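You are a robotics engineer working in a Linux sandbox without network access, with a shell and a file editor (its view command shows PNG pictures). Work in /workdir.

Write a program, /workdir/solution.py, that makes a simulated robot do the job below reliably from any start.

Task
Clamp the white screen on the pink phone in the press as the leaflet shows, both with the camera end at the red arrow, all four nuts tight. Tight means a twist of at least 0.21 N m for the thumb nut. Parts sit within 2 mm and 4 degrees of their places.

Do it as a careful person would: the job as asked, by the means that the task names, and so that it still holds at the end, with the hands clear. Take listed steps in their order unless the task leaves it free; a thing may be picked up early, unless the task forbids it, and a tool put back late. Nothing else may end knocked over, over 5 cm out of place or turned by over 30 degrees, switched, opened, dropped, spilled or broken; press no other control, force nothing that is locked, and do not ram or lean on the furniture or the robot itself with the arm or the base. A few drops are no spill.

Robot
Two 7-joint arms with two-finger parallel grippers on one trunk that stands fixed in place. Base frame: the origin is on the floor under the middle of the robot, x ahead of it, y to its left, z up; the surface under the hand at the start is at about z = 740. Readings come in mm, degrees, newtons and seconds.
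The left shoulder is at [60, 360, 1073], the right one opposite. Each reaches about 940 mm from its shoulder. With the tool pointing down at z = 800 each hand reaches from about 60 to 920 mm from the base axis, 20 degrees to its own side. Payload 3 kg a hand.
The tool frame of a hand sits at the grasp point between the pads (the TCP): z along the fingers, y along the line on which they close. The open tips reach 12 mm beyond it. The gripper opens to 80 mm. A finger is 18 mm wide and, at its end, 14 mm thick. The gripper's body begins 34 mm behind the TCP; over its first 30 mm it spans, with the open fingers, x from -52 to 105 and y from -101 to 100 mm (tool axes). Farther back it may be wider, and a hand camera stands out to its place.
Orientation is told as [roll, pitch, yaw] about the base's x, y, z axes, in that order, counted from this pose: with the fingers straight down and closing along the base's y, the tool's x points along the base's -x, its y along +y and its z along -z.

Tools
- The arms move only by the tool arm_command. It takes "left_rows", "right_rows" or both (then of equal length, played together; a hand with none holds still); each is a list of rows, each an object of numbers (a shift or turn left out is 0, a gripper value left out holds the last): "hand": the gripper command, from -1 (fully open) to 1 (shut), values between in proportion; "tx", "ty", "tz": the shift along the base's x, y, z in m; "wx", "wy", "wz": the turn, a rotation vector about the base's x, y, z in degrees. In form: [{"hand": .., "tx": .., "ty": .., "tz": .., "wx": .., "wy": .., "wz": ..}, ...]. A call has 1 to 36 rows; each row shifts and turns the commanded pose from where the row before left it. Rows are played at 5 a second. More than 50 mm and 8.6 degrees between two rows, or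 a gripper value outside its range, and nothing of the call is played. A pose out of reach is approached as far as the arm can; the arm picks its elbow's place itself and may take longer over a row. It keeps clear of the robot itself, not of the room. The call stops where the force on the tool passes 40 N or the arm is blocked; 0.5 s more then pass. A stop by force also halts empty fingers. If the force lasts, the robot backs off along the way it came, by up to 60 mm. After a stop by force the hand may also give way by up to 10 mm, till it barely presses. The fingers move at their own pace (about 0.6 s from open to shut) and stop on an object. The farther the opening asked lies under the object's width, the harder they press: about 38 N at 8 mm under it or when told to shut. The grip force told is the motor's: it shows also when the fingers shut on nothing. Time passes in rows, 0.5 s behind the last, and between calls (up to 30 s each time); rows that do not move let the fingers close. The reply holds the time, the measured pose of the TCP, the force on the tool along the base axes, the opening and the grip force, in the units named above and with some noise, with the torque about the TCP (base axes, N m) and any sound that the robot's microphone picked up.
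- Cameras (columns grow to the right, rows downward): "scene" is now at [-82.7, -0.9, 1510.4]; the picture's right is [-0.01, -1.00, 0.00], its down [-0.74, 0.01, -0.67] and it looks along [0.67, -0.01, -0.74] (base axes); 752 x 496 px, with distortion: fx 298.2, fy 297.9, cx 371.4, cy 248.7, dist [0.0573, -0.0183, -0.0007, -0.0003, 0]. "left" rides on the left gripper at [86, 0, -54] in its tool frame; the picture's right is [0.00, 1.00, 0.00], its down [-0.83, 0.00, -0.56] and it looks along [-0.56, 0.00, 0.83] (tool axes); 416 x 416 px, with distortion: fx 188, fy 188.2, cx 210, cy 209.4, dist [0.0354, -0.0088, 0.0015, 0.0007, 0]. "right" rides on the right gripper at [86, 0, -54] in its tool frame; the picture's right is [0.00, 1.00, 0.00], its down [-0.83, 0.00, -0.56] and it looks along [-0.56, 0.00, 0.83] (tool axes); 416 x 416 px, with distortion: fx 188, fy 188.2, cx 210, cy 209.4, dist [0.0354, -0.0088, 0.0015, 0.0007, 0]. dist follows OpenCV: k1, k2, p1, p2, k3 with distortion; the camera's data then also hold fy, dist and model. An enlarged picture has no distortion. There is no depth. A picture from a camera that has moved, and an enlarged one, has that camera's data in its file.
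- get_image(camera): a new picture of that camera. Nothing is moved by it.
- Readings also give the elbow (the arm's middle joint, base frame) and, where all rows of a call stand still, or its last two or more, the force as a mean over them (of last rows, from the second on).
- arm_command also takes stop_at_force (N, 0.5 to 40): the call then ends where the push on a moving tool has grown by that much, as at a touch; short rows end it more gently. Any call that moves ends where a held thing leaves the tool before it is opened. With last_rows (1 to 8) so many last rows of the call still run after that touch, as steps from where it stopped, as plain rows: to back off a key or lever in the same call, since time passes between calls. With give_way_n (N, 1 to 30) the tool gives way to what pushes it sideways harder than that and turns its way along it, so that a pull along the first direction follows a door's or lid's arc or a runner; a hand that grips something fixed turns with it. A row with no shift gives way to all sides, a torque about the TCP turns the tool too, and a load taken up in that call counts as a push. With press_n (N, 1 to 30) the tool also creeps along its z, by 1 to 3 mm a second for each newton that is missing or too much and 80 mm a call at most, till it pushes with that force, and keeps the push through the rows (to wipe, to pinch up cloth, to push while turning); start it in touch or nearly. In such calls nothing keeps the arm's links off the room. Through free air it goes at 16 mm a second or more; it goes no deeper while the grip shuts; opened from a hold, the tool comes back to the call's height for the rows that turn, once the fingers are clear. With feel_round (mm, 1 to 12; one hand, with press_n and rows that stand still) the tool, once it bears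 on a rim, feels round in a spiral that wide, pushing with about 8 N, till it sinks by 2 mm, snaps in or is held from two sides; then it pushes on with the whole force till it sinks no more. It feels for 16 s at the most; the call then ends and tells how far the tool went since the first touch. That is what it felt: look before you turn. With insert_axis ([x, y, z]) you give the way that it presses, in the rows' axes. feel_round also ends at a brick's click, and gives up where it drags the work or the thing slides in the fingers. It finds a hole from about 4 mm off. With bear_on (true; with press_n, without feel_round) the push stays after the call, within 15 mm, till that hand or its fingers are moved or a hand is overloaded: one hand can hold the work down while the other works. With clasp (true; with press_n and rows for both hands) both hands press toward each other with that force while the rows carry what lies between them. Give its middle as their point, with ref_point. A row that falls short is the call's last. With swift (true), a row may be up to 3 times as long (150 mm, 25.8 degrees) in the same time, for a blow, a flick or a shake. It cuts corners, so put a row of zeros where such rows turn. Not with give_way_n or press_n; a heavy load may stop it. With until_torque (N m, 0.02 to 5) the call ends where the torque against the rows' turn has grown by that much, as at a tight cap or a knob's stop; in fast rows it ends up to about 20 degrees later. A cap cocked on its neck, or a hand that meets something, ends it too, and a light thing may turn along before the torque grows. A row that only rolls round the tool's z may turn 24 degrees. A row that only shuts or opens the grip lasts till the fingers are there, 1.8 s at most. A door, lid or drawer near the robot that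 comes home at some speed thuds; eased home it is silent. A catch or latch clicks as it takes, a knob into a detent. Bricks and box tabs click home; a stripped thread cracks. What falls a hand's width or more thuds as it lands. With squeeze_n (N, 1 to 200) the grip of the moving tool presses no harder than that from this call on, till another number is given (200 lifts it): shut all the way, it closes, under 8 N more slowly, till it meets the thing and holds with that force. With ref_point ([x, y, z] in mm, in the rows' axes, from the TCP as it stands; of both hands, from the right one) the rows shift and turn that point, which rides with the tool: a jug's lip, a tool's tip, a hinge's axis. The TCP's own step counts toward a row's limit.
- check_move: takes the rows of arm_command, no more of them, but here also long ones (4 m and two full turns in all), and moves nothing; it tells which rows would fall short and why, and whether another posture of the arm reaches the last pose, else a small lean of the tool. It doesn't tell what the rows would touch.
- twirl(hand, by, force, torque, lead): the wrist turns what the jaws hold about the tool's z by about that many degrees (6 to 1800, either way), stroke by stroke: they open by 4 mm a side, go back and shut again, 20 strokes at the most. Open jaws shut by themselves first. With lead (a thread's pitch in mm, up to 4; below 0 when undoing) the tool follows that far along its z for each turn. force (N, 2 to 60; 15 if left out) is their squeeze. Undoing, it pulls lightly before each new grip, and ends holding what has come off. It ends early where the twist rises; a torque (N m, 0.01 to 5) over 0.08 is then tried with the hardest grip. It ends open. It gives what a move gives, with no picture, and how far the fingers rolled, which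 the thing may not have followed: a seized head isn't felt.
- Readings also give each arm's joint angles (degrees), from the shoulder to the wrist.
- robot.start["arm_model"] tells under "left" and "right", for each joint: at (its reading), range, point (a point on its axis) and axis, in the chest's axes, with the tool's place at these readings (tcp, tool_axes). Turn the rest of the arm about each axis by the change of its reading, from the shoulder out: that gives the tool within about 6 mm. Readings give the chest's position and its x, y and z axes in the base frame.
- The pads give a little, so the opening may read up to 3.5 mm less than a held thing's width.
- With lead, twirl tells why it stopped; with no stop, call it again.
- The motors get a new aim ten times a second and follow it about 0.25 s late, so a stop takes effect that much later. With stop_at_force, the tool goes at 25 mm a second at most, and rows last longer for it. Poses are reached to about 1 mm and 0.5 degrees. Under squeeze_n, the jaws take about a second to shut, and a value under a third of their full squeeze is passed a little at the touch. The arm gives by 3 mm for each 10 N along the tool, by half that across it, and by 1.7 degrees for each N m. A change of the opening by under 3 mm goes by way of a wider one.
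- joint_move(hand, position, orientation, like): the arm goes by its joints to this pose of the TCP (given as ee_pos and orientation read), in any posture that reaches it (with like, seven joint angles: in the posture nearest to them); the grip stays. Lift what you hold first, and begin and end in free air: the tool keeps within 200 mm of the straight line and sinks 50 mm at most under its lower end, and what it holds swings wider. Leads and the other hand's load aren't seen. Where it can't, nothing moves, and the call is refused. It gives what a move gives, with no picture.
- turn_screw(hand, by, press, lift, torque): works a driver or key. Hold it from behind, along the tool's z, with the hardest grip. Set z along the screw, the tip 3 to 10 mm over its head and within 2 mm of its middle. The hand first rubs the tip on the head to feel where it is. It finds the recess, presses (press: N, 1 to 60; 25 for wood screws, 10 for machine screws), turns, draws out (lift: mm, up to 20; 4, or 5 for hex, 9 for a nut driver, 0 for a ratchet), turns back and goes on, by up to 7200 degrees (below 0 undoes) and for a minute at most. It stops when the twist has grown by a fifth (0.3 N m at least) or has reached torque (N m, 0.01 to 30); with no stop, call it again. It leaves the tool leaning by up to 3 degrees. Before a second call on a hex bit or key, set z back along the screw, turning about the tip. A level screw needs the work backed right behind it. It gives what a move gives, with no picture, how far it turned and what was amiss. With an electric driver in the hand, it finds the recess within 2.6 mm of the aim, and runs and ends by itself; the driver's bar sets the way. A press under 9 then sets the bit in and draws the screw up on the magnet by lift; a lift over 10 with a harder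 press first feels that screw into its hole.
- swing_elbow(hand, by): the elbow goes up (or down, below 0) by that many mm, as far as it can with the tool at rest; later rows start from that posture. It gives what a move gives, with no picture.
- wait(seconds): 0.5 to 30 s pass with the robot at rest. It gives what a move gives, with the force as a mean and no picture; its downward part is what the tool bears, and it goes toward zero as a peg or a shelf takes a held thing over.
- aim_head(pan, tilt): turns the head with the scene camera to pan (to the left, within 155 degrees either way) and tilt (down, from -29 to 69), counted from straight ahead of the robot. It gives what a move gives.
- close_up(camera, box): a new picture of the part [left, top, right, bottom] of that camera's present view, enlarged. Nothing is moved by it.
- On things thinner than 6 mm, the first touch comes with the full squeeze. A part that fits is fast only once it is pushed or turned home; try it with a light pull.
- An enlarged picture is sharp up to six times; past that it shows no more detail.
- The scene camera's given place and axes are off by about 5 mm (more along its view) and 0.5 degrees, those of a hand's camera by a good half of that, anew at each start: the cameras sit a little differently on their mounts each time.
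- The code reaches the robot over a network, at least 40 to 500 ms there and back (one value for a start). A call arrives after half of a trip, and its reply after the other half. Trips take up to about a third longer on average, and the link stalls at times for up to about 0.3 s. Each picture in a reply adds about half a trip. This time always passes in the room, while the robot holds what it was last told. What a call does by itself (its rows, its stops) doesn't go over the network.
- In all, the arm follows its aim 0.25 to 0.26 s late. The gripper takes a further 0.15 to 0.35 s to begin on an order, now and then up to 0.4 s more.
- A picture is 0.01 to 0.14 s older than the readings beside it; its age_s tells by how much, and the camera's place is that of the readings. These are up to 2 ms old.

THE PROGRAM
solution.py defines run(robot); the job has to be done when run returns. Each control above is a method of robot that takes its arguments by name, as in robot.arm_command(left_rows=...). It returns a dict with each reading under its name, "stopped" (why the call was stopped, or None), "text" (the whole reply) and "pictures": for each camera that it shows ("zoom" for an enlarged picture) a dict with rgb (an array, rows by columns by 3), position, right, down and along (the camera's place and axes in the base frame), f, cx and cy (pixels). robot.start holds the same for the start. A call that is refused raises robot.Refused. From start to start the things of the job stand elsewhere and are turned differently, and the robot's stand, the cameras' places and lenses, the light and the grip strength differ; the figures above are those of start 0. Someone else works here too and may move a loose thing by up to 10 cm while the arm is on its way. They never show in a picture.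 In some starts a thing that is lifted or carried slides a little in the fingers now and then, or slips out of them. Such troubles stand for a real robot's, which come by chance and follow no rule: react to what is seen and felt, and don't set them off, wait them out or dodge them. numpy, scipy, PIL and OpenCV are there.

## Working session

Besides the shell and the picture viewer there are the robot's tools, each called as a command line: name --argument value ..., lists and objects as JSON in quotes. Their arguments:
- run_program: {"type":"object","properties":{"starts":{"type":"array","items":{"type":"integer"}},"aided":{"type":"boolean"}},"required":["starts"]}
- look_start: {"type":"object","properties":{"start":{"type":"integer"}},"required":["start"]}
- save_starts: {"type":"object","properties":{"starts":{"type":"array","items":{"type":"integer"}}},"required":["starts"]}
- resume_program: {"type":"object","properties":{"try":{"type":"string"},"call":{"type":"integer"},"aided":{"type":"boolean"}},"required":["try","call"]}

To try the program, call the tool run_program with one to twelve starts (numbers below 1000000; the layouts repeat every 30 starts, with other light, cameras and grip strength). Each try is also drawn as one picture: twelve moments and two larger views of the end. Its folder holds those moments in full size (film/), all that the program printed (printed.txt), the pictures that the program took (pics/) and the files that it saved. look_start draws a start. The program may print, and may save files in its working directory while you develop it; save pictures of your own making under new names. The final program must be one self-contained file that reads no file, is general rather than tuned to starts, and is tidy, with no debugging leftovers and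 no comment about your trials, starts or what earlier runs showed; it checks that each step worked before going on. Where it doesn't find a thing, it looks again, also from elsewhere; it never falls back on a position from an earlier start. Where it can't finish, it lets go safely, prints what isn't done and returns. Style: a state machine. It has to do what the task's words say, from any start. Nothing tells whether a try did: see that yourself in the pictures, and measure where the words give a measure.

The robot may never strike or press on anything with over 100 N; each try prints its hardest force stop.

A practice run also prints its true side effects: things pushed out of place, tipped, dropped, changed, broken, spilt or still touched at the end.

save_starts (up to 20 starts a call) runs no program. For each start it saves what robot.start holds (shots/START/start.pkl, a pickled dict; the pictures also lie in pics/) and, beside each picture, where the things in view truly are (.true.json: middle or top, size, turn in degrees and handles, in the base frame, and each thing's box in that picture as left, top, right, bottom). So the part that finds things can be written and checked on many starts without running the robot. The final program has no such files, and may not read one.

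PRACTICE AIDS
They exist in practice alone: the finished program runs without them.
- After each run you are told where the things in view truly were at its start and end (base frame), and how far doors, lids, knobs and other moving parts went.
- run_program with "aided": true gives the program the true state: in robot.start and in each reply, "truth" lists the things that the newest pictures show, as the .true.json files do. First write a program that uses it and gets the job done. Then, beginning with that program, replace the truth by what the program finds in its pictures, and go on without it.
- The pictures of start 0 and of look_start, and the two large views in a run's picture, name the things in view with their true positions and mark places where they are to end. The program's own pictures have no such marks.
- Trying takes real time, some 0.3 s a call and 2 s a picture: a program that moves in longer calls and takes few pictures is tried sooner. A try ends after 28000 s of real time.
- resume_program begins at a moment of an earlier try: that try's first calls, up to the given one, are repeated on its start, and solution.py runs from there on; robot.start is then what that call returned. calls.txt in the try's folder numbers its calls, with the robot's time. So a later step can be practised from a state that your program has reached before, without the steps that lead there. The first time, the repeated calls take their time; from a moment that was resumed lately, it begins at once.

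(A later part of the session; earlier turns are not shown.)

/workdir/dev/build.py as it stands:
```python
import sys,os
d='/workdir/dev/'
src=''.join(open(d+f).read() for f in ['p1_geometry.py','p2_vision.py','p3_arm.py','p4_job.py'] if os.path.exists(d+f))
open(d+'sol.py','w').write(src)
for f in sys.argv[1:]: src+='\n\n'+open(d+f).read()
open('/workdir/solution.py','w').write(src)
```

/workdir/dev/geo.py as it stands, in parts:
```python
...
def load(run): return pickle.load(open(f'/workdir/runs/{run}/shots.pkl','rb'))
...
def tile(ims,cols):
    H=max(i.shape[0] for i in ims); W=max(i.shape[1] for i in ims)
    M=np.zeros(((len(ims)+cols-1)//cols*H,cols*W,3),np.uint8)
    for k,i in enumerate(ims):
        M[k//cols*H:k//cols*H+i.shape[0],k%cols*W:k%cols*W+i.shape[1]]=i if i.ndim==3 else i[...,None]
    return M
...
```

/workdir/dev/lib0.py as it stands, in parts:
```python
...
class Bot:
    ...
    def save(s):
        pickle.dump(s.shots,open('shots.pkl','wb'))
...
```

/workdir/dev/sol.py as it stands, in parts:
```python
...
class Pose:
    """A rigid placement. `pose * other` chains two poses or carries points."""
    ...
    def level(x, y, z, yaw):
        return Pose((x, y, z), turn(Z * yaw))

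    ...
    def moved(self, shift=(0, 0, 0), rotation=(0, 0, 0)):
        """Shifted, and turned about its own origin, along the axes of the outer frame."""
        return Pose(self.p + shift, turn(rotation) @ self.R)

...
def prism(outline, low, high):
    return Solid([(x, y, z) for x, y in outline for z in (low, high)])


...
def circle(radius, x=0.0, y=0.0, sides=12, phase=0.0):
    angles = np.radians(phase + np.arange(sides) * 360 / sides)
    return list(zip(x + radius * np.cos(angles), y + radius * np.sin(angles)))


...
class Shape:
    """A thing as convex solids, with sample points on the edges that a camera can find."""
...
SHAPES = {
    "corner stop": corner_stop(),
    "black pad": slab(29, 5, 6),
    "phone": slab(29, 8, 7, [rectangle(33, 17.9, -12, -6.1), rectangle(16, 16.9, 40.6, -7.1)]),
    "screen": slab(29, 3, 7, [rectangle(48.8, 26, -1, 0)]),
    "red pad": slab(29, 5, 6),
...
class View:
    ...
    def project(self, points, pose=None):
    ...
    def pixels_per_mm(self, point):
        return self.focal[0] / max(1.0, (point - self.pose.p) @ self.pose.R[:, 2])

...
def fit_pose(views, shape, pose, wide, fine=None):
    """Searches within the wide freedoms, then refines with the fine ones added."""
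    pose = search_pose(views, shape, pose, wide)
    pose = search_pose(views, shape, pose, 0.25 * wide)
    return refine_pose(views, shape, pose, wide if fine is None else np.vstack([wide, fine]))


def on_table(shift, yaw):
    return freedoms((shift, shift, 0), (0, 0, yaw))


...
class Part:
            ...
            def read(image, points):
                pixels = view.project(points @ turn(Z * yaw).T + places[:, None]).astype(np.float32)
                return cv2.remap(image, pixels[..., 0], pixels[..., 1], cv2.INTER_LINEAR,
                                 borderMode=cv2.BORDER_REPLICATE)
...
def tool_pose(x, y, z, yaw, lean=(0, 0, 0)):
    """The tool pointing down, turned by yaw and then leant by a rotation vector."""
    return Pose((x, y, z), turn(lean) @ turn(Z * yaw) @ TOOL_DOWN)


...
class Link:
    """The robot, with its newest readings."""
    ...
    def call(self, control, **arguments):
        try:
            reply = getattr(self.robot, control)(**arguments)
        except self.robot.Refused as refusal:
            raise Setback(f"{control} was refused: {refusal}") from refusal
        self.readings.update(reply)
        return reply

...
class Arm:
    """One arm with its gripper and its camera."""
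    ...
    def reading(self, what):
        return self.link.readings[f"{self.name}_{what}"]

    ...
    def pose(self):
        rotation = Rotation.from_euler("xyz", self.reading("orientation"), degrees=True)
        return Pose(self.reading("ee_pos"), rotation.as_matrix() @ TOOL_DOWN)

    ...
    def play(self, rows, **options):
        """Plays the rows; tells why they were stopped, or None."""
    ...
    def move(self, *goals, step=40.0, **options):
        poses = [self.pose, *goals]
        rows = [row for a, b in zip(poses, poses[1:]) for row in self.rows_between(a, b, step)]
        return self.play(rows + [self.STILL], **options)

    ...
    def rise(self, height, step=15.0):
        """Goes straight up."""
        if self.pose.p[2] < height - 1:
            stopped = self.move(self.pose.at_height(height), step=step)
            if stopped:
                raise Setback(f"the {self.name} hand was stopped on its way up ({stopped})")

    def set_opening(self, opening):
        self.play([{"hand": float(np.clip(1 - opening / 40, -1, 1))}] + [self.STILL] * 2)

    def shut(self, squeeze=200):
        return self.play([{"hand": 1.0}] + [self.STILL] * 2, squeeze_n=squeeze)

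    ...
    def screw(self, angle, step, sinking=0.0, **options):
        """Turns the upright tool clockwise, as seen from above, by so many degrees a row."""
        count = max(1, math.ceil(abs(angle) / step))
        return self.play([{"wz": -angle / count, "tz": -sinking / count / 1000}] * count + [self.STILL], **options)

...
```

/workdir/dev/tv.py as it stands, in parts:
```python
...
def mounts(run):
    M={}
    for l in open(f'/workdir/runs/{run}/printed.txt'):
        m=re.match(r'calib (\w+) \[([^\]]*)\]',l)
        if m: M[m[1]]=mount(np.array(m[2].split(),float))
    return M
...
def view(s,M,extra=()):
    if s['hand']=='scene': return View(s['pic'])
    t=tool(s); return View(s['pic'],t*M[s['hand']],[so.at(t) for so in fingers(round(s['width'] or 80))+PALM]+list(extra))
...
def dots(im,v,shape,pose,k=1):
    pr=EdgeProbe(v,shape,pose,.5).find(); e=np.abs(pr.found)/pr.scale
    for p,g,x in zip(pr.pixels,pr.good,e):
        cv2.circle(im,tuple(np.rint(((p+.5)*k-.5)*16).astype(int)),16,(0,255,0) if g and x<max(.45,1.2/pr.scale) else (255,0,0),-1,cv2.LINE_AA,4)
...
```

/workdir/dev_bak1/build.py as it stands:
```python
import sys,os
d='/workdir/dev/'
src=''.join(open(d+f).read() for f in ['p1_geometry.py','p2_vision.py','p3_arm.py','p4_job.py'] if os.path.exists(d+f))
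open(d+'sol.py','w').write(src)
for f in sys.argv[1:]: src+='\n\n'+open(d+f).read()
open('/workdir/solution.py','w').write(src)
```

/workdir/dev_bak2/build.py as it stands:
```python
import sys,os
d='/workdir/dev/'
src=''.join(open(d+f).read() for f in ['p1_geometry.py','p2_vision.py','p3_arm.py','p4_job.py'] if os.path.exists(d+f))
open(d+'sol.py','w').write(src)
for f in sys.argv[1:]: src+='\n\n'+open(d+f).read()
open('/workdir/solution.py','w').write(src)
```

View /workdir/runs/025_start10/film/09_1417s.png

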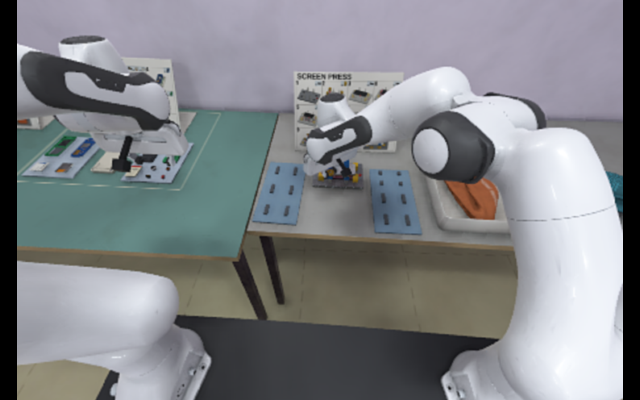

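```bash
cd /workdir; cat > dev/t_drift.py <<'EOF'
import re,sys,glob,numpy as np
# j7 vs predicted wrist angle for upright tool, over time
for run in sys.argv[1:]:
    out=[];state=''
    for l in open(f'runs/{run}/printed.txt'):
        if l.startswith('=='): state=l.split()[1]
        m=re.match(r'\s+(arm_c|joint) (\w) (\{.*\})? ?([\d.]+) \[([^\]]*)\] \[([^\]]*)\].* j7 ([-\d.]+)',l)
        if m:
            p=eval(m[5]);o=eval(m[6]);s=1 if m[2]=='l' else -1
            if abs(o[0])+abs(o[1])>2: continue
            b=np.degrees(np.arctan2(p[1]-360*s,p[0]-60)); w=(s*(o[2]-b)+45+180)%360-180-45
            out.append((float(m[4]),m[2],state,float(m[7])-w,m[1]))
    last={}
    line=[]
    for t,h,st,d,k in out:
        if k=='joint' or h not in last or abs(d-last[h])>4: line.append(f'{t:.0f}{h}{"J" if k=="joint" else ""}:{st[:4]}:{d:.0f}'); last[h]=d
    print(run,' '.join(line))
EOF
python3 dev/t_drift.py 025_start10 025_start13 023_start3
```

```text
025_start10 3l:find:3 4lJ:find:4 6r:find:3 7rJ:find:5 37r:cali:13 46r:cali:-4 48rJ:cali:5 72l:cali:13 81l:find:-3 82lJ:find:5 130r:inse:0 192r:appr:6 193rJ:appr:5 216l:carr:0 241l:appr:5 256l:carr:1 399l:appr:5 434lJ:appr:5 479r:appr:-13 496r:carr:-4 561r:look:2 566r:look:8 583r:appr:-3 625r:appr:4 644r:carr:-2 662r:run_:20 667r:run_:-10 672r:run_:21 678r:run_:-10 683r:run_:21 688r:run_:-9 694r:run_:21 699r:run_:-10 704r:run_:21 710r:run_:-9 715r:run_:21 721r:run_:-9 726r:run_:21 732r:run_:-10 736r:run_:21 740r:run_:16 753r:appr:5 771r:inse:1 783r:run_:21 789r:run_:-6 794r:run_:20 799r:run_:-5 805r:run_:21 810r:run_:-6 815r:run_:21 821r:run_:-6 826r:run_:21 832r:run_:-6 838r:run_:21 843r:run_:-5 848r:run_:21 854r:run_:-6 859r:run_:21 864r:run_:-1 875r:appr:6 892r:carr:1 907r:run_:14 913r:run_:-5 918r:run_:13 923r:run_:-5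 929r:run_:13 934r:run_:-5 939r:run_:14 945r:run_:-5 950r:run_:13 955r:run_:-6 960r:run_:13 966r:run_:-6 971r:run_:13 976r:run_:-6 981r:run_:13 986r:run_:-2 1004r:gras:3 1013r:look:8 1017r:look:1 1042r:appr:10 1049r:appr:0 1083r:run_:9 1088r:run_:-3 1094r:run_:9 1099r:run_:-3 1104r:run_:9 1109r:run_:-4 1114r:run_:9 1120r:run_:-4 1125r:run_:9 1130r:run_:-4 1136r:run_:9 1141r:run_:-4 1147r:run_:9 1152r:run_:-4 1157r:run_:8 1162r:run_:-3 1177r:tigh:4 1191r:tigh:0 1211r:tigh:4 1260r:tigh:0 1263r:tigh:7 1289r:tigh:3 1293r:tigh:8 1318r:tigh:3 1323r:tigh:8 1333r:tigh:-2 1336r:tigh:8 1362r:tigh:4 1366r:tigh:8 1391r:tigh:4 1396r:tigh:8 1420r:tigh:4 1487r:tigh:8 1524r:tigh:3 1530r:tigh:8 1559r:surv:1 1560rJ:surv:5 1573r:tigh:9 1580r:tigh:2 1601r:tigh:-2 1607r:tigh:9 1632r:tigh:5 1637r:tigh:9 1662r:tigh:5 1780r:tigh:1 1791r:tigh:9 1797r:tigh:4 1817r:tigh:-0 1827r:surv:6 1828rJ:surv:4 1841r:tigh:10 1850r:tigh:-1 1854r:tigh:9 1860r:tigh:4 1880r:tigh:0 1888r:tigh:9 1912r:tigh:5 1993r:fini:1 1994rJ:fini:4
025_start13 2l:find:3 3lJ:find:4 6r:find:6 8rJ:find:5 39r:cali:16 47r:cali:-5 49rJ:cali:5 74l:cali:17 83l:find:-5 84lJ:find:5 122r:gras:9 131r:carr:2 193rJ:appr:5 202l:appr:0 217l:carr:11 242l:appr:0 262l:carr:10 288l:appr:-0 291l:appr:11 297l:gras:17 303l:gras:-0 306l:carr:11 337l:gras:16 342l:gras:8 350l:inse:13 482l:appr:-2 484lJ:appr:4 551r:look:0 555r:look:4 621r:appr:9 636r:carr:-3 652r:run_:16 658r:run_:-8 663r:run_:16 669r:run_:-9 674r:run_:17 679r:run_:-8 685r:run_:16 690r:run_:-8 695r:run_:17 701r:run_:-8 706r:run_:17 711r:run_:-9 716r:run_:16 722r:run_:-8 728r:run_:17 734r:run_:-8 739r:run_:17 755r:appr:6 759r:appr:14 764r:gras:20 770r:gras:8 774r:carr:2 788r:run_:22 794r:run_:-6 800r:run_:22 805r:run_:-5 810r:run_:22 817r:run_:-5 823r:run_:22 829r:run_:-5 834r:run_:22 839r:run_:-5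 844r:run_:22 850r:run_:-5 855r:run_:22 861r:run_:-5 866r:run_:23 872r:run_:-4 884r:appr:12 902r:carr:2 919r:run_:26 925r:run_:-5 931r:run_:27 937r:run_:-5 942r:run_:27 948r:run_:-5 952r:run_:27 958r:run_:-5 963r:run_:27 969r:run_:-5 974r:run_:27 979r:run_:-5 984r:run_:27 990r:run_:-6 996r:run_:27 1002r:run_:-5 1008r:run_:27 1016r:run_:22 1022r:appr:-11 1024rJ:appr:5 1047l:carr:0 1061l:run_:-7 1067l:run_:26 1072l:run_:-7 1078l:run_:26 1083l:run_:-7 1089l:run_:26 1094l:run_:-7 1100l:run_:27 1105l:run_:-7 1111l:run_:27 1116l:run_:-6 1122l:run_:28 1128l:run_:-6 1133l:run_:28 1138l:run_:-6 1144l:run_:28 1157l:tigh:3 1199l:tigh:7 1295l:fini:1 1296lJ:fini:5
023_start3 2l:find:3 3lJ:find:5 6r:find:6 7rJ:find:5 32r:cali:15 39r:cali:-4 41rJ:cali:5 61l:cali:16 69l:find:-4 70lJ:find:5 96r:appr:9 136r:appr:3 136rJ:appr:5 160l:carr:-3 185l:appr:1 203l:carr:-3 227l:appr:10 228lJ:appr:5 274r:appr:-4 275rJ:appr:5 281l:appr:-1 460l:appr:9 461lJ:appr:5 579r:carr:-0 595r:run_:21 600r:run_:-10 605r:run_:21 611r:run_:-11 616r:run_:21 621r:run_:-10 626r:run_:21 632r:run_:-10 636r:run_:21 642r:run_:-10 647r:run_:22 652r:run_:-10 657r:run_:21 663r:run_:-11 668r:run_:21 673r:run_:-10 688r:appr:8 693r:appr:12 706r:carr:-1 723r:run_:15 729r:run_:-7 734r:run_:16 739r:run_:-7 744r:run_:16 750r:run_:-6 755r:run_:16 760r:run_:-6 766r:run_:16 771r:run_:-6 776r:run_:16 781r:run_:-6 786r:run_:17 792r:run_:-6 796r:run_:17 802r:run_:-6 807r:run_:17 821r:appr:9 824r:appr:14 834r:gras:10 838r:carr:4 844r:inse:17 863r:run_:22 869r:run_:-5 874r:run_:22 880r:run_:-5 885r:run_:22 890r:run_:-6 895r:run_:22 901r:run_:-6 905r:run_:22 911r:run_:-6 916r:run_:22 922r:run_:-6 927r:run_:22 933r:run_:-6 938r:run_:22 943r:run_:-6 948r:run_:22 956r:run_:18 962r:appr:-6 964rJ:appr:5 999l:run_:-6 1005l:run_:20 1010l:run_:-6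 1015l:run_:20 1020l:run_:-7 1026l:run_:19 1030l:run_:-7 1036l:run_:19 1041l:run_:-7 1046l:run_:19 1052l:run_:-7 1057l:run_:19 1062l:run_:-7 1067l:run_:19 1072l:run_:-7 1079l:run_:19 1091l:tigh:1 1165l:tigh:5 1210lJ:fini:5
```

```bash
cd /workdir; n=$(grep -n "^== tighten" runs/025_start12/printed.txt | head -1 | cut -d: -f1); awk -v n=$n 'NR>=n-12 && NR<=n+14' runs/025_start12/printed.txt | sed 's/arm_c //; s/.stop_at_force.: /saf/; s/.until_torque.: /ut/; s/.squeeze_n.: /sq/' | cut -c1-150; ls dev/x*.py; cat dev/x7.py | head -40
```

```text
   r  1157.3 [763.3, -50.9, 810.4] [0.0, -0.2, -152.1] F [0.2, 0.6, 0.3] Tz 0.03 w 36.5 0.0 j7 -169.4  
   r {sq15} 1159.4 [763.1, -50.6, 810.4] [0.0, -0.2, -152.2] F [0.0, -0.9, 0.5] Tz -0.03 w 27.2 12.2 j7 -169.2  
   r {ut0.13} 1162.7 [762.6, -50.8, 809.2] [0.2, 0.2, -72.4] F [1.6, 4.7, -1.1] Tz -0.02 w 25.9 12.6 j7 93.0  
   r  1165.2 [762.6, -50.8, 809.2] [0.2, 0.2, -72.8] F [0.0, 0.6, 0.0] Tz -0.01 w 36.6 0.1 j7 93.4  
   r  1168.5 [762.3, -51.5, 809.1] [0.0, 0.1, -151.4] F [0.0, 0.5, -0.2] Tz -0.01 w 36.6 0.0 j7 -170.0  
   r {sq15} 1170.3 [762.2, -51.2, 809.0] [0.0, 0.1, -151.5] F [-1.2, -1.5, -0.3] Tz -0.03 w 27.2 12.8 j7 -169.9  
   r {ut0.13} 1173.6 [763.6, -52.1, 808.2] [0.0, -0.2, -59.2] F [2.2, -0.3, 0.6] Tz 0.06 w 26.0 12.7 j7 80.5 row 13 (right hand): the torque grew by t
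   r  1175.0 [762.6, -51.4, 808.3] [0.0, -0.2, -59.2] F [-0.4, -0.4, 0.4] Tz 0.01 w 36.5 0.1 j7 80.6  
  [shot 97]
# nut [0.2 0.2 0.8] yaw 8.3 tilt 0.0 q0.79
   r  1177.4 [763.1, -51.1, 863.6] [0.0, -0.2, -59.2] F [0.1, 0.8, -0.6] Tz 0.02 w 36.5 0.1 j7 80.7  
== choose [1852s real, 136 cpu]
== tighten [1852s real, 136 cpu]
   r  1178.7 [763.1, -51.1, 863.2] [0.0, -0.2, -59.2] F [-0.8, -1.2, 0.7] Tz 0.02 w 36.5 0.0 j7 80.7  
   r  1181.6 [762.0, -51.0, 863.3] [-0.1, 0.3, 0.0] F [-0.2, 0.3, 0.5] Tz -0.01 w 36.5 0.0 j7 25.4  
  [shot 98]
# press [ 0.2 -0.5  0. ] yaw -0.0 tilt 0.0 q0.73
   r  1183.4 [763.2, -51.7, 833.5] [0.4, -0.1, 0.0] F [0.3, 1.0, -0.3] Tz 0.0 w 36.5 0.1 j7 25.2  
   r {saf7} 1185.7 [762.1, -50.3, 809.6] [-0.1, -0.1, 0.0] F [0.3, 0.0, 0.1] Tz 0.01 w 36.5 0.0 j7 25.6  
   r  1187.1 [763.0, -50.6, 809.8] [-0.4, 0.0, 58.0] F [-0.1, 1.1, -0.2] Tz 0.01 w 36.5 0.0 j7 -28.2  
   r {sq200} 1188.6 [762.8, -50.5, 809.5] [-0.3, 0.0, 58.0] F [-1.5, -0.4, 0.9] Tz 0.07 w 27.5 21.2 j7 -28.2  
   r {ut0.13} 1191.8 [762.9, -50.7, 809.4] [-0.1, 0.2, 29.6] F [0.0, -1.1, -0.2] Tz -0.18 w 25.6 20.7 j7 -2.0 row 11 (right hand): the torque grew by 
   r  1192.9 [762.9, -50.6, 809.4] [-0.1, 0.3, 28.5] F [-0.9, -0.4, 0.8] Tz 0.29 w 25.6 20.8 j7 -1.0  
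   r  1193.9 [762.9, -50.7, 809.4] [0.0, 0.3, 26.5] F [-0.8, -0.3, -0.9] Tz 0.24 w 25.6 21.0 j7 0.8  
   r  1195.0 [762.9, -50.7, 809.4] [0.0, 0.3, 24.6] F [0.4, -0.8, 0.6] Tz 0.21 w 25.6 21.1 j7 2.5  
   r  1196.1 [762.9, -50.7, 809.4] [0.0, 0.2, 22.3] F [0.5, 1.3, -0.3] Tz 0.33 w 25.8 20.8 j7 4.6  
   r  1197.1 [762.9, -50.7, 809.4] [0.0, 0.2, 20.4] F [0.5, 0.5, 0.1] Tz 0.36 w 26.2 20.4 j7 6.4  
dev/x1.py
dev/x2.py
dev/x3.py
dev/x4.py
dev/x5.py
dev/x6.py
dev/x7.py
dev/x8.py
dev/xlib.py
def run(robot):
    link=Link(robot); arm=Arm(link,'right')
    Link.call=_call
    def roll(angle,sink,step=23.5):
        n=math.ceil(abs(angle)/step)
        return [dict(wz=angle/n,tz=-sink/n/1000)]*n
    def show(tag):
        tz=[arm.reading('ft_torque')[2]]
        r=robot.get_image(camera='right')
        n=[t for t in r['truth'] if 'nut' in t['name'] and t['centre'][2]>790]
        print(tag,arm.reading('orientation')[2],'Tz',tz,r.get('right_ft_torque'),'w',arm.opening,[(t['centre'][2],t['yaw']) for t in n], [k for k in n[0] if k not in('name','centre','yaw')] if tag=='0' else '')
    arm.play([arm.STILL]); show('0')
    arm.play([{'hand':1}],squeeze_n=200)
    st=arm.play(roll(-200,0.7,20),until_torque=0.15); show(f'fast {st}')
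    st=arm.play(roll(-72,0.2,2),until_torque=0.15); show(f'slow {st}')
    for k in range(3):
        arm.set_opening(36.7); show('open')
        arm.play(roll(30,0)+[arm.STILL]);
        arm.play([{'hand':1},arm.STILL]); show('shut')
        st=arm.play(roll(-36,0,1),until_torque=[.3,.3,.45][k]); show(f'until {st}')
    arm.set_opening(36.7); show('open')
    arm.play(roll(60,0)+[arm.STILL]);
    arm.play([{'hand':1},arm.STILL]); show('shut')
    for k in range(12):
        arm.play([dict(wz=-3),arm.STILL]); show('step')
    arm.set_opening(36.7); show('open')
```

```bash
cd /workdir; grep -E " 1185.7 " runs/025_start12/calls.txt; cat > dev/x9.py <<'EOF'
def run(robot):
    link=Link(robot); arm=Arm(link,'right')
    Link.call=_call
    def roll(angle,step):
        n=math.ceil(abs(angle)/step)
        return [dict(wz=angle/n)]*n
    def show(tag):
        tz=arm.reading('ft_torque')[2]
        r=robot.get_image(camera='right')
        n=[t for t in r['truth'] if 'nut' in t['name'] and np.hypot(*(np.array(t['centre'][:2])-arm.pose.p[:2]))<10]
        print(tag[:60],'yaw',arm.reading('orientation')[2],'Tz',tz,r['right_ft_torque'][2],'w',arm.opening,'nut',[(t['centre'][2],t['yaw']) for t in n],flush=True)
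    def regrip(yaw=60):
        arm.set_opening(37); arm.play(roll(yaw-arm.reading('orientation')[2]+.01,23)+[arm.STILL]); arm.shut(); show('shut')
    def steps(n):
        for k in range(n):
            arm.screw(2,2); show('  step')
    def goto(x,y):
        arm.set_opening(37); arm.rise(850); arm.move(tool_pose(x,y,850,60)); arm.move(tool_pose(x,y,811.5,60),step=10); print('AT',arm.pose.p)
    arm.play([arm.STILL]); arm.move(arm.pose.moved(2*Z)); show('0')
    regrip(); steps(30)
    for step,ut in ((1,.3),(3,.3),(3,.4),(8,.3),(8,.4),(8,.6),(20,.6)):
        regrip(); st=arm.play(roll(-step*min(35,72//step),step)+[arm.STILL],until_torque=ut); show(f'{step} {ut} {st}')
    regrip(); steps(16)
    goto(666,-49.5); show('B')
    for tq in (.25,.3,.4):
        r=link.call('twirl',hand='right',by=180,torque=tq,lead=1.25); print(r['t'],[l for l in r['text'].split('\n') if 'twi' in l or 'roll' in l]); show(f'twirl {tq}')
    goto(666,10.5); show('C')
    for step,ut in ((8,.25),(8,.25),(8,.3),(8,.3),(8,.35)):
        regrip(); st=arm.play(roll(-step*min(35,72//step),step)+[arm.STILL],until_torque=ut); show(f'{step} {ut} {st}')
        for k in range(2): arm.play([arm.STILL]*5); print('    still',arm.reading('ft_torque')[2])
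    arm.set_opening(37); arm.rise(850)
EOF
cd dev; python3 build.py dbg.py x9.py
```

```text
513 1185.7 s arm_command
```

resume_program --try "025_start12" --call 513 --aided true

```text
start 12: the program crashed; ended at 1148 s after 6 calls; force stops 7, the hardest at 40 N; side effects: none; picture: runs/026_start12/film.png
truly, at the start (base frame, mm): corner stop middle [588.0, 52.0, 755.0], turned 84.0 degrees; corner stop middle [483.0, -113.0, 755.0], turned 71.0 degrees; corner stop middle [541.0, 20.0, 755.0], turned 140.0 degrees; corner stop middle [456.0, -27.0, 755.0], turned 120.0 degrees; black rubber pad middle [562.0, 191.0, 757.0], turned -93.0 degrees; pink phone body middle [662.0, 186.0, 759.0], turned -93.0 degrees; white phone screen middle [762.0, 180.0, 756.0], turned -93.0 degrees; red rubber pad middle [525.0, -225.0, 757.0], turned -95.0 degrees; pressure plate middle [620.0, -233.0, 760.0], turned -95.0 degrees; clamp bar middle [695.0, -240.0, 760.0], turned -95.0 degrees; clamp bar middle [749.0, -245.0, 760.0], turned -95.0 degrees; thumb nut middle [517.0, -50.0, 747.0], turned 92.0 degrees; thumb nut middle [613.0, -3.0, 747.0], turned -4.0 degrees; thumb nut middle [617.0, -55.0, 747.0], turned 162.0 degrees; thumb nut middle [566.0, -72.0, 747.0], turned -99.0 degrees; phone parts board middle [662.0, 186.0, 747.0], turned -93.0 degrees
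truly, at the end (base frame, mm): corner stop middle [819.0, -60.0, 764.0], turned -145.0 degrees; corner stop middle [869.0, -23.0, 764.0], turned -55.0 degrees; corner stop middle [743.0, 44.0, 765.0], turned 126.0 degrees; corner stop middle [794.0, 81.0, 765.0], turned 36.0 degrees; black rubber pad middle [806.0, 10.0, 756.0], turned 126.0 degrees; pink phone body middle [806.0, 11.0, 763.0], turned 126.0 degrees; white phone screen middle [806.0, 10.0, 768.0], turned 126.0 degrees; red rubber pad middle [806.0, 11.0, 772.0], turned 126.0 degrees; pressure plate middle [806.0, 11.0, 779.0], turned 125.0 degrees; clamp bar middle [824.0, -15.0, 790.0], turned -144.0 degrees; clamp bar middle [737.0, -242.0, 758.0], turned -95.0 degrees; thumb nut middle [517.0, -50.0, 747.0], turned 92.0 degrees; thumb nut middle [608.0, -7.0, 747.0], turned -13.0 degrees; thumb nut middle [614.0, -60.0, 747.0], turned 143.0 degrees; thumb nut middle [566.0, -72.0, 747.0], turned -99.0 degrees; press base middle [806.0, 10.0, 775.0], turned 126.0 degrees
Traceback (most recent call last):
  File "solution.py", line 2140, in run
    arm.play([arm.STILL]); arm.move(arm.pose.moved(2*Z)); show('0')
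                                                          ~~~~^^^^^
  File "solution.py", line 2132, in show
    print(tag[:60],'yaw',arm.reading('orientation')[2],'Tz',tz,r['right_ft_torque'][2],'w',arm.opening,'nut',[(t['centre'][2],t['yaw']) for t in n],flush=True)
                                                               ~^^^^^^^^^^^^^^^^^^^
KeyError: 'right_ft_torque'
```

```bash
cd /workdir/dev; cat > t_set.py <<'EOF'
from tv import *
def cases(runs,tags,names):
    for run in runs:
        S=geo.load(run); M=mounts(run); L=open(f'/workdir/runs/{run}/printed.txt').read().split('\n')
        z=np.mean([float(re.findall(r'\[([^\]]*)\]',l)[1].split()[2]) for l in L if l.startswith('calib')])-14
        for a,b in zip(L,L[1:]):
            m=re.match(r'# (\w+) ([a-z ]+) \[([^\]]*)\] yaw (\S+) tilt (\S+) q(\S+)',b); s=re.match(r'\s+\[shot (\d+)',a)
            if m and s and m[1] in tags and m[2] in names:
                yield dict(run=run,shot=int(s[1]),tag=m[1],name=m[2],p=np.array(m[3].split(),float),yaw=float(m[4]),tilt=float(m[5]),q=float(m[6]),view=view(S[int(s[1])],M),z=z,s=S[int(s[1])])
RUNS=['023_start3','023_start4','025_start10','025_start11','025_start12','025_start13']
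EOF
cat > t_nut2.py <<'EOF'
from t_set import *
C=[c for c in cases(RUNS,('high','low'),('thumb nut',)) if c['tilt']<8]
print(len(C),'logged',np.sort([c['q'] for c in C]).round(2))
for r,top,low,sides in ((13.8,14,5,12),(14,14,5,12),(13.6,14,5,12),(13.8,14.4,5,12),(13.8,14,5.6,12),(13.6,14,5,24),(13.75,14,5,24),(13.75,14.3,5.5,24)):
    sh=Shape([prism(circle(r,phase=15,sides=sides),low,top),prism(circle(8,phase=15),0,5)],spacing=1.2,yellow=True)
    Q=[]
    for c in C:
        pose,q=fit_pose([c['view']],sh,Pose.level(c['p'][0],c['p'][1],c['z'],c['yaw']),on_table(4,18)); Q.append(q)
    print(r,top,low,sides,np.quantile(Q,[0,.1,.5,.9]).round(2))
EOF
python3 t_nut2.py
```

```text
55 logged [0.44 0.55 0.59 0.62 0.63 0.65 0.65 0.67 0.67 0.71 0.71 0.73 0.73 0.73
 0.74 0.75 0.75 0.76 0.76 0.77 0.78 0.78 0.79 0.8  0.8  0.81 0.81 0.81
 0.81 0.82 0.82 0.83 0.83 0.83 0.83 0.84 0.84 0.84 0.86 0.86 0.86 0.86
 0.87 0.87 0.87 0.87 0.87 0.87 0.88 0.88 0.88 0.89 0.89 0.91 0.91]
13.8 14 5 12 [0.   0.59 0.8  0.88]
14 14 5 12 [0.   0.58 0.77 0.85]
13.6 14 5 12 [0.   0.3  0.44 0.67]
13.8 14.4 5 12 [0.   0.57 0.8  0.9 ]
13.8 14 5.6 12 [0.   0.43 0.64 0.85]
13.6 14 5 24 [0.   0.54 0.7  0.88]
13.75 14 5 24 [0.   0.49 0.64 0.8 ]
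13.75 14.3 5.5 24 [0.   0.51 0.66 0.8 ]
```

```bash
cd /workdir/dev; cat > t_nut3.py <<'EOF'
from t_set import *
C=[c for c in cases(RUNS,('high','low'),('thumb nut',)) if c['tilt']<8]
sh=SHAPES['thumb nut']; R=[]
for c in C:
    pose,q=fit_pose([c['view']],sh,Pose.level(c['p'][0],c['p'][1],c['z'],c['yaw']),on_table(4,18)); R.append((q,len(R),pose,c))
R.sort(); ims=[]
for q,_,pose,c in R[:11]+R[-1:]:
    v=c['view']; m=v.project(pose*sh.middle); h=int(19*v.pixels_per_mm(pose*sh.middle)); k=300/(2*h)
    im=big(c['s'],k); im=np.clip(im*(200/np.quantile(im,.97)),0,255).astype(np.uint8); dots(im,v,sh,pose,k); x,y=(m*k).astype(int); im=cv2.copyMakeBorder(im,150,150,150,150,0); ims.append(im[y:y+300,x:x+300])
    print(c['run'],c['shot'],c['tag'],round(q,2),round(c['z'],1),end=' | ')
geo.save(geo.tile(ims,4))
EOF
python3 t_nut3.py
```

```text
025_start11 85 low 0.0 739.7 | 023_start4 81 low 0.52 740.1 | 023_start3 84 low 0.55 740.4 | 023_start3 69 low 0.56 740.4 | 023_start3 79 low 0.56 740.4 | 023_start4 67 low 0.59 740.1 | 025_start11 89 low 0.61 739.7 | 025_start13 81 low 0.62 740.3 | 025_start13 70 high 0.63 740.3 | 025_start10 78 high 0.64 739.2 | 025_start11 88 high 0.65 739.7 | 025_start12 76 low 0.94 739.8 | 
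```

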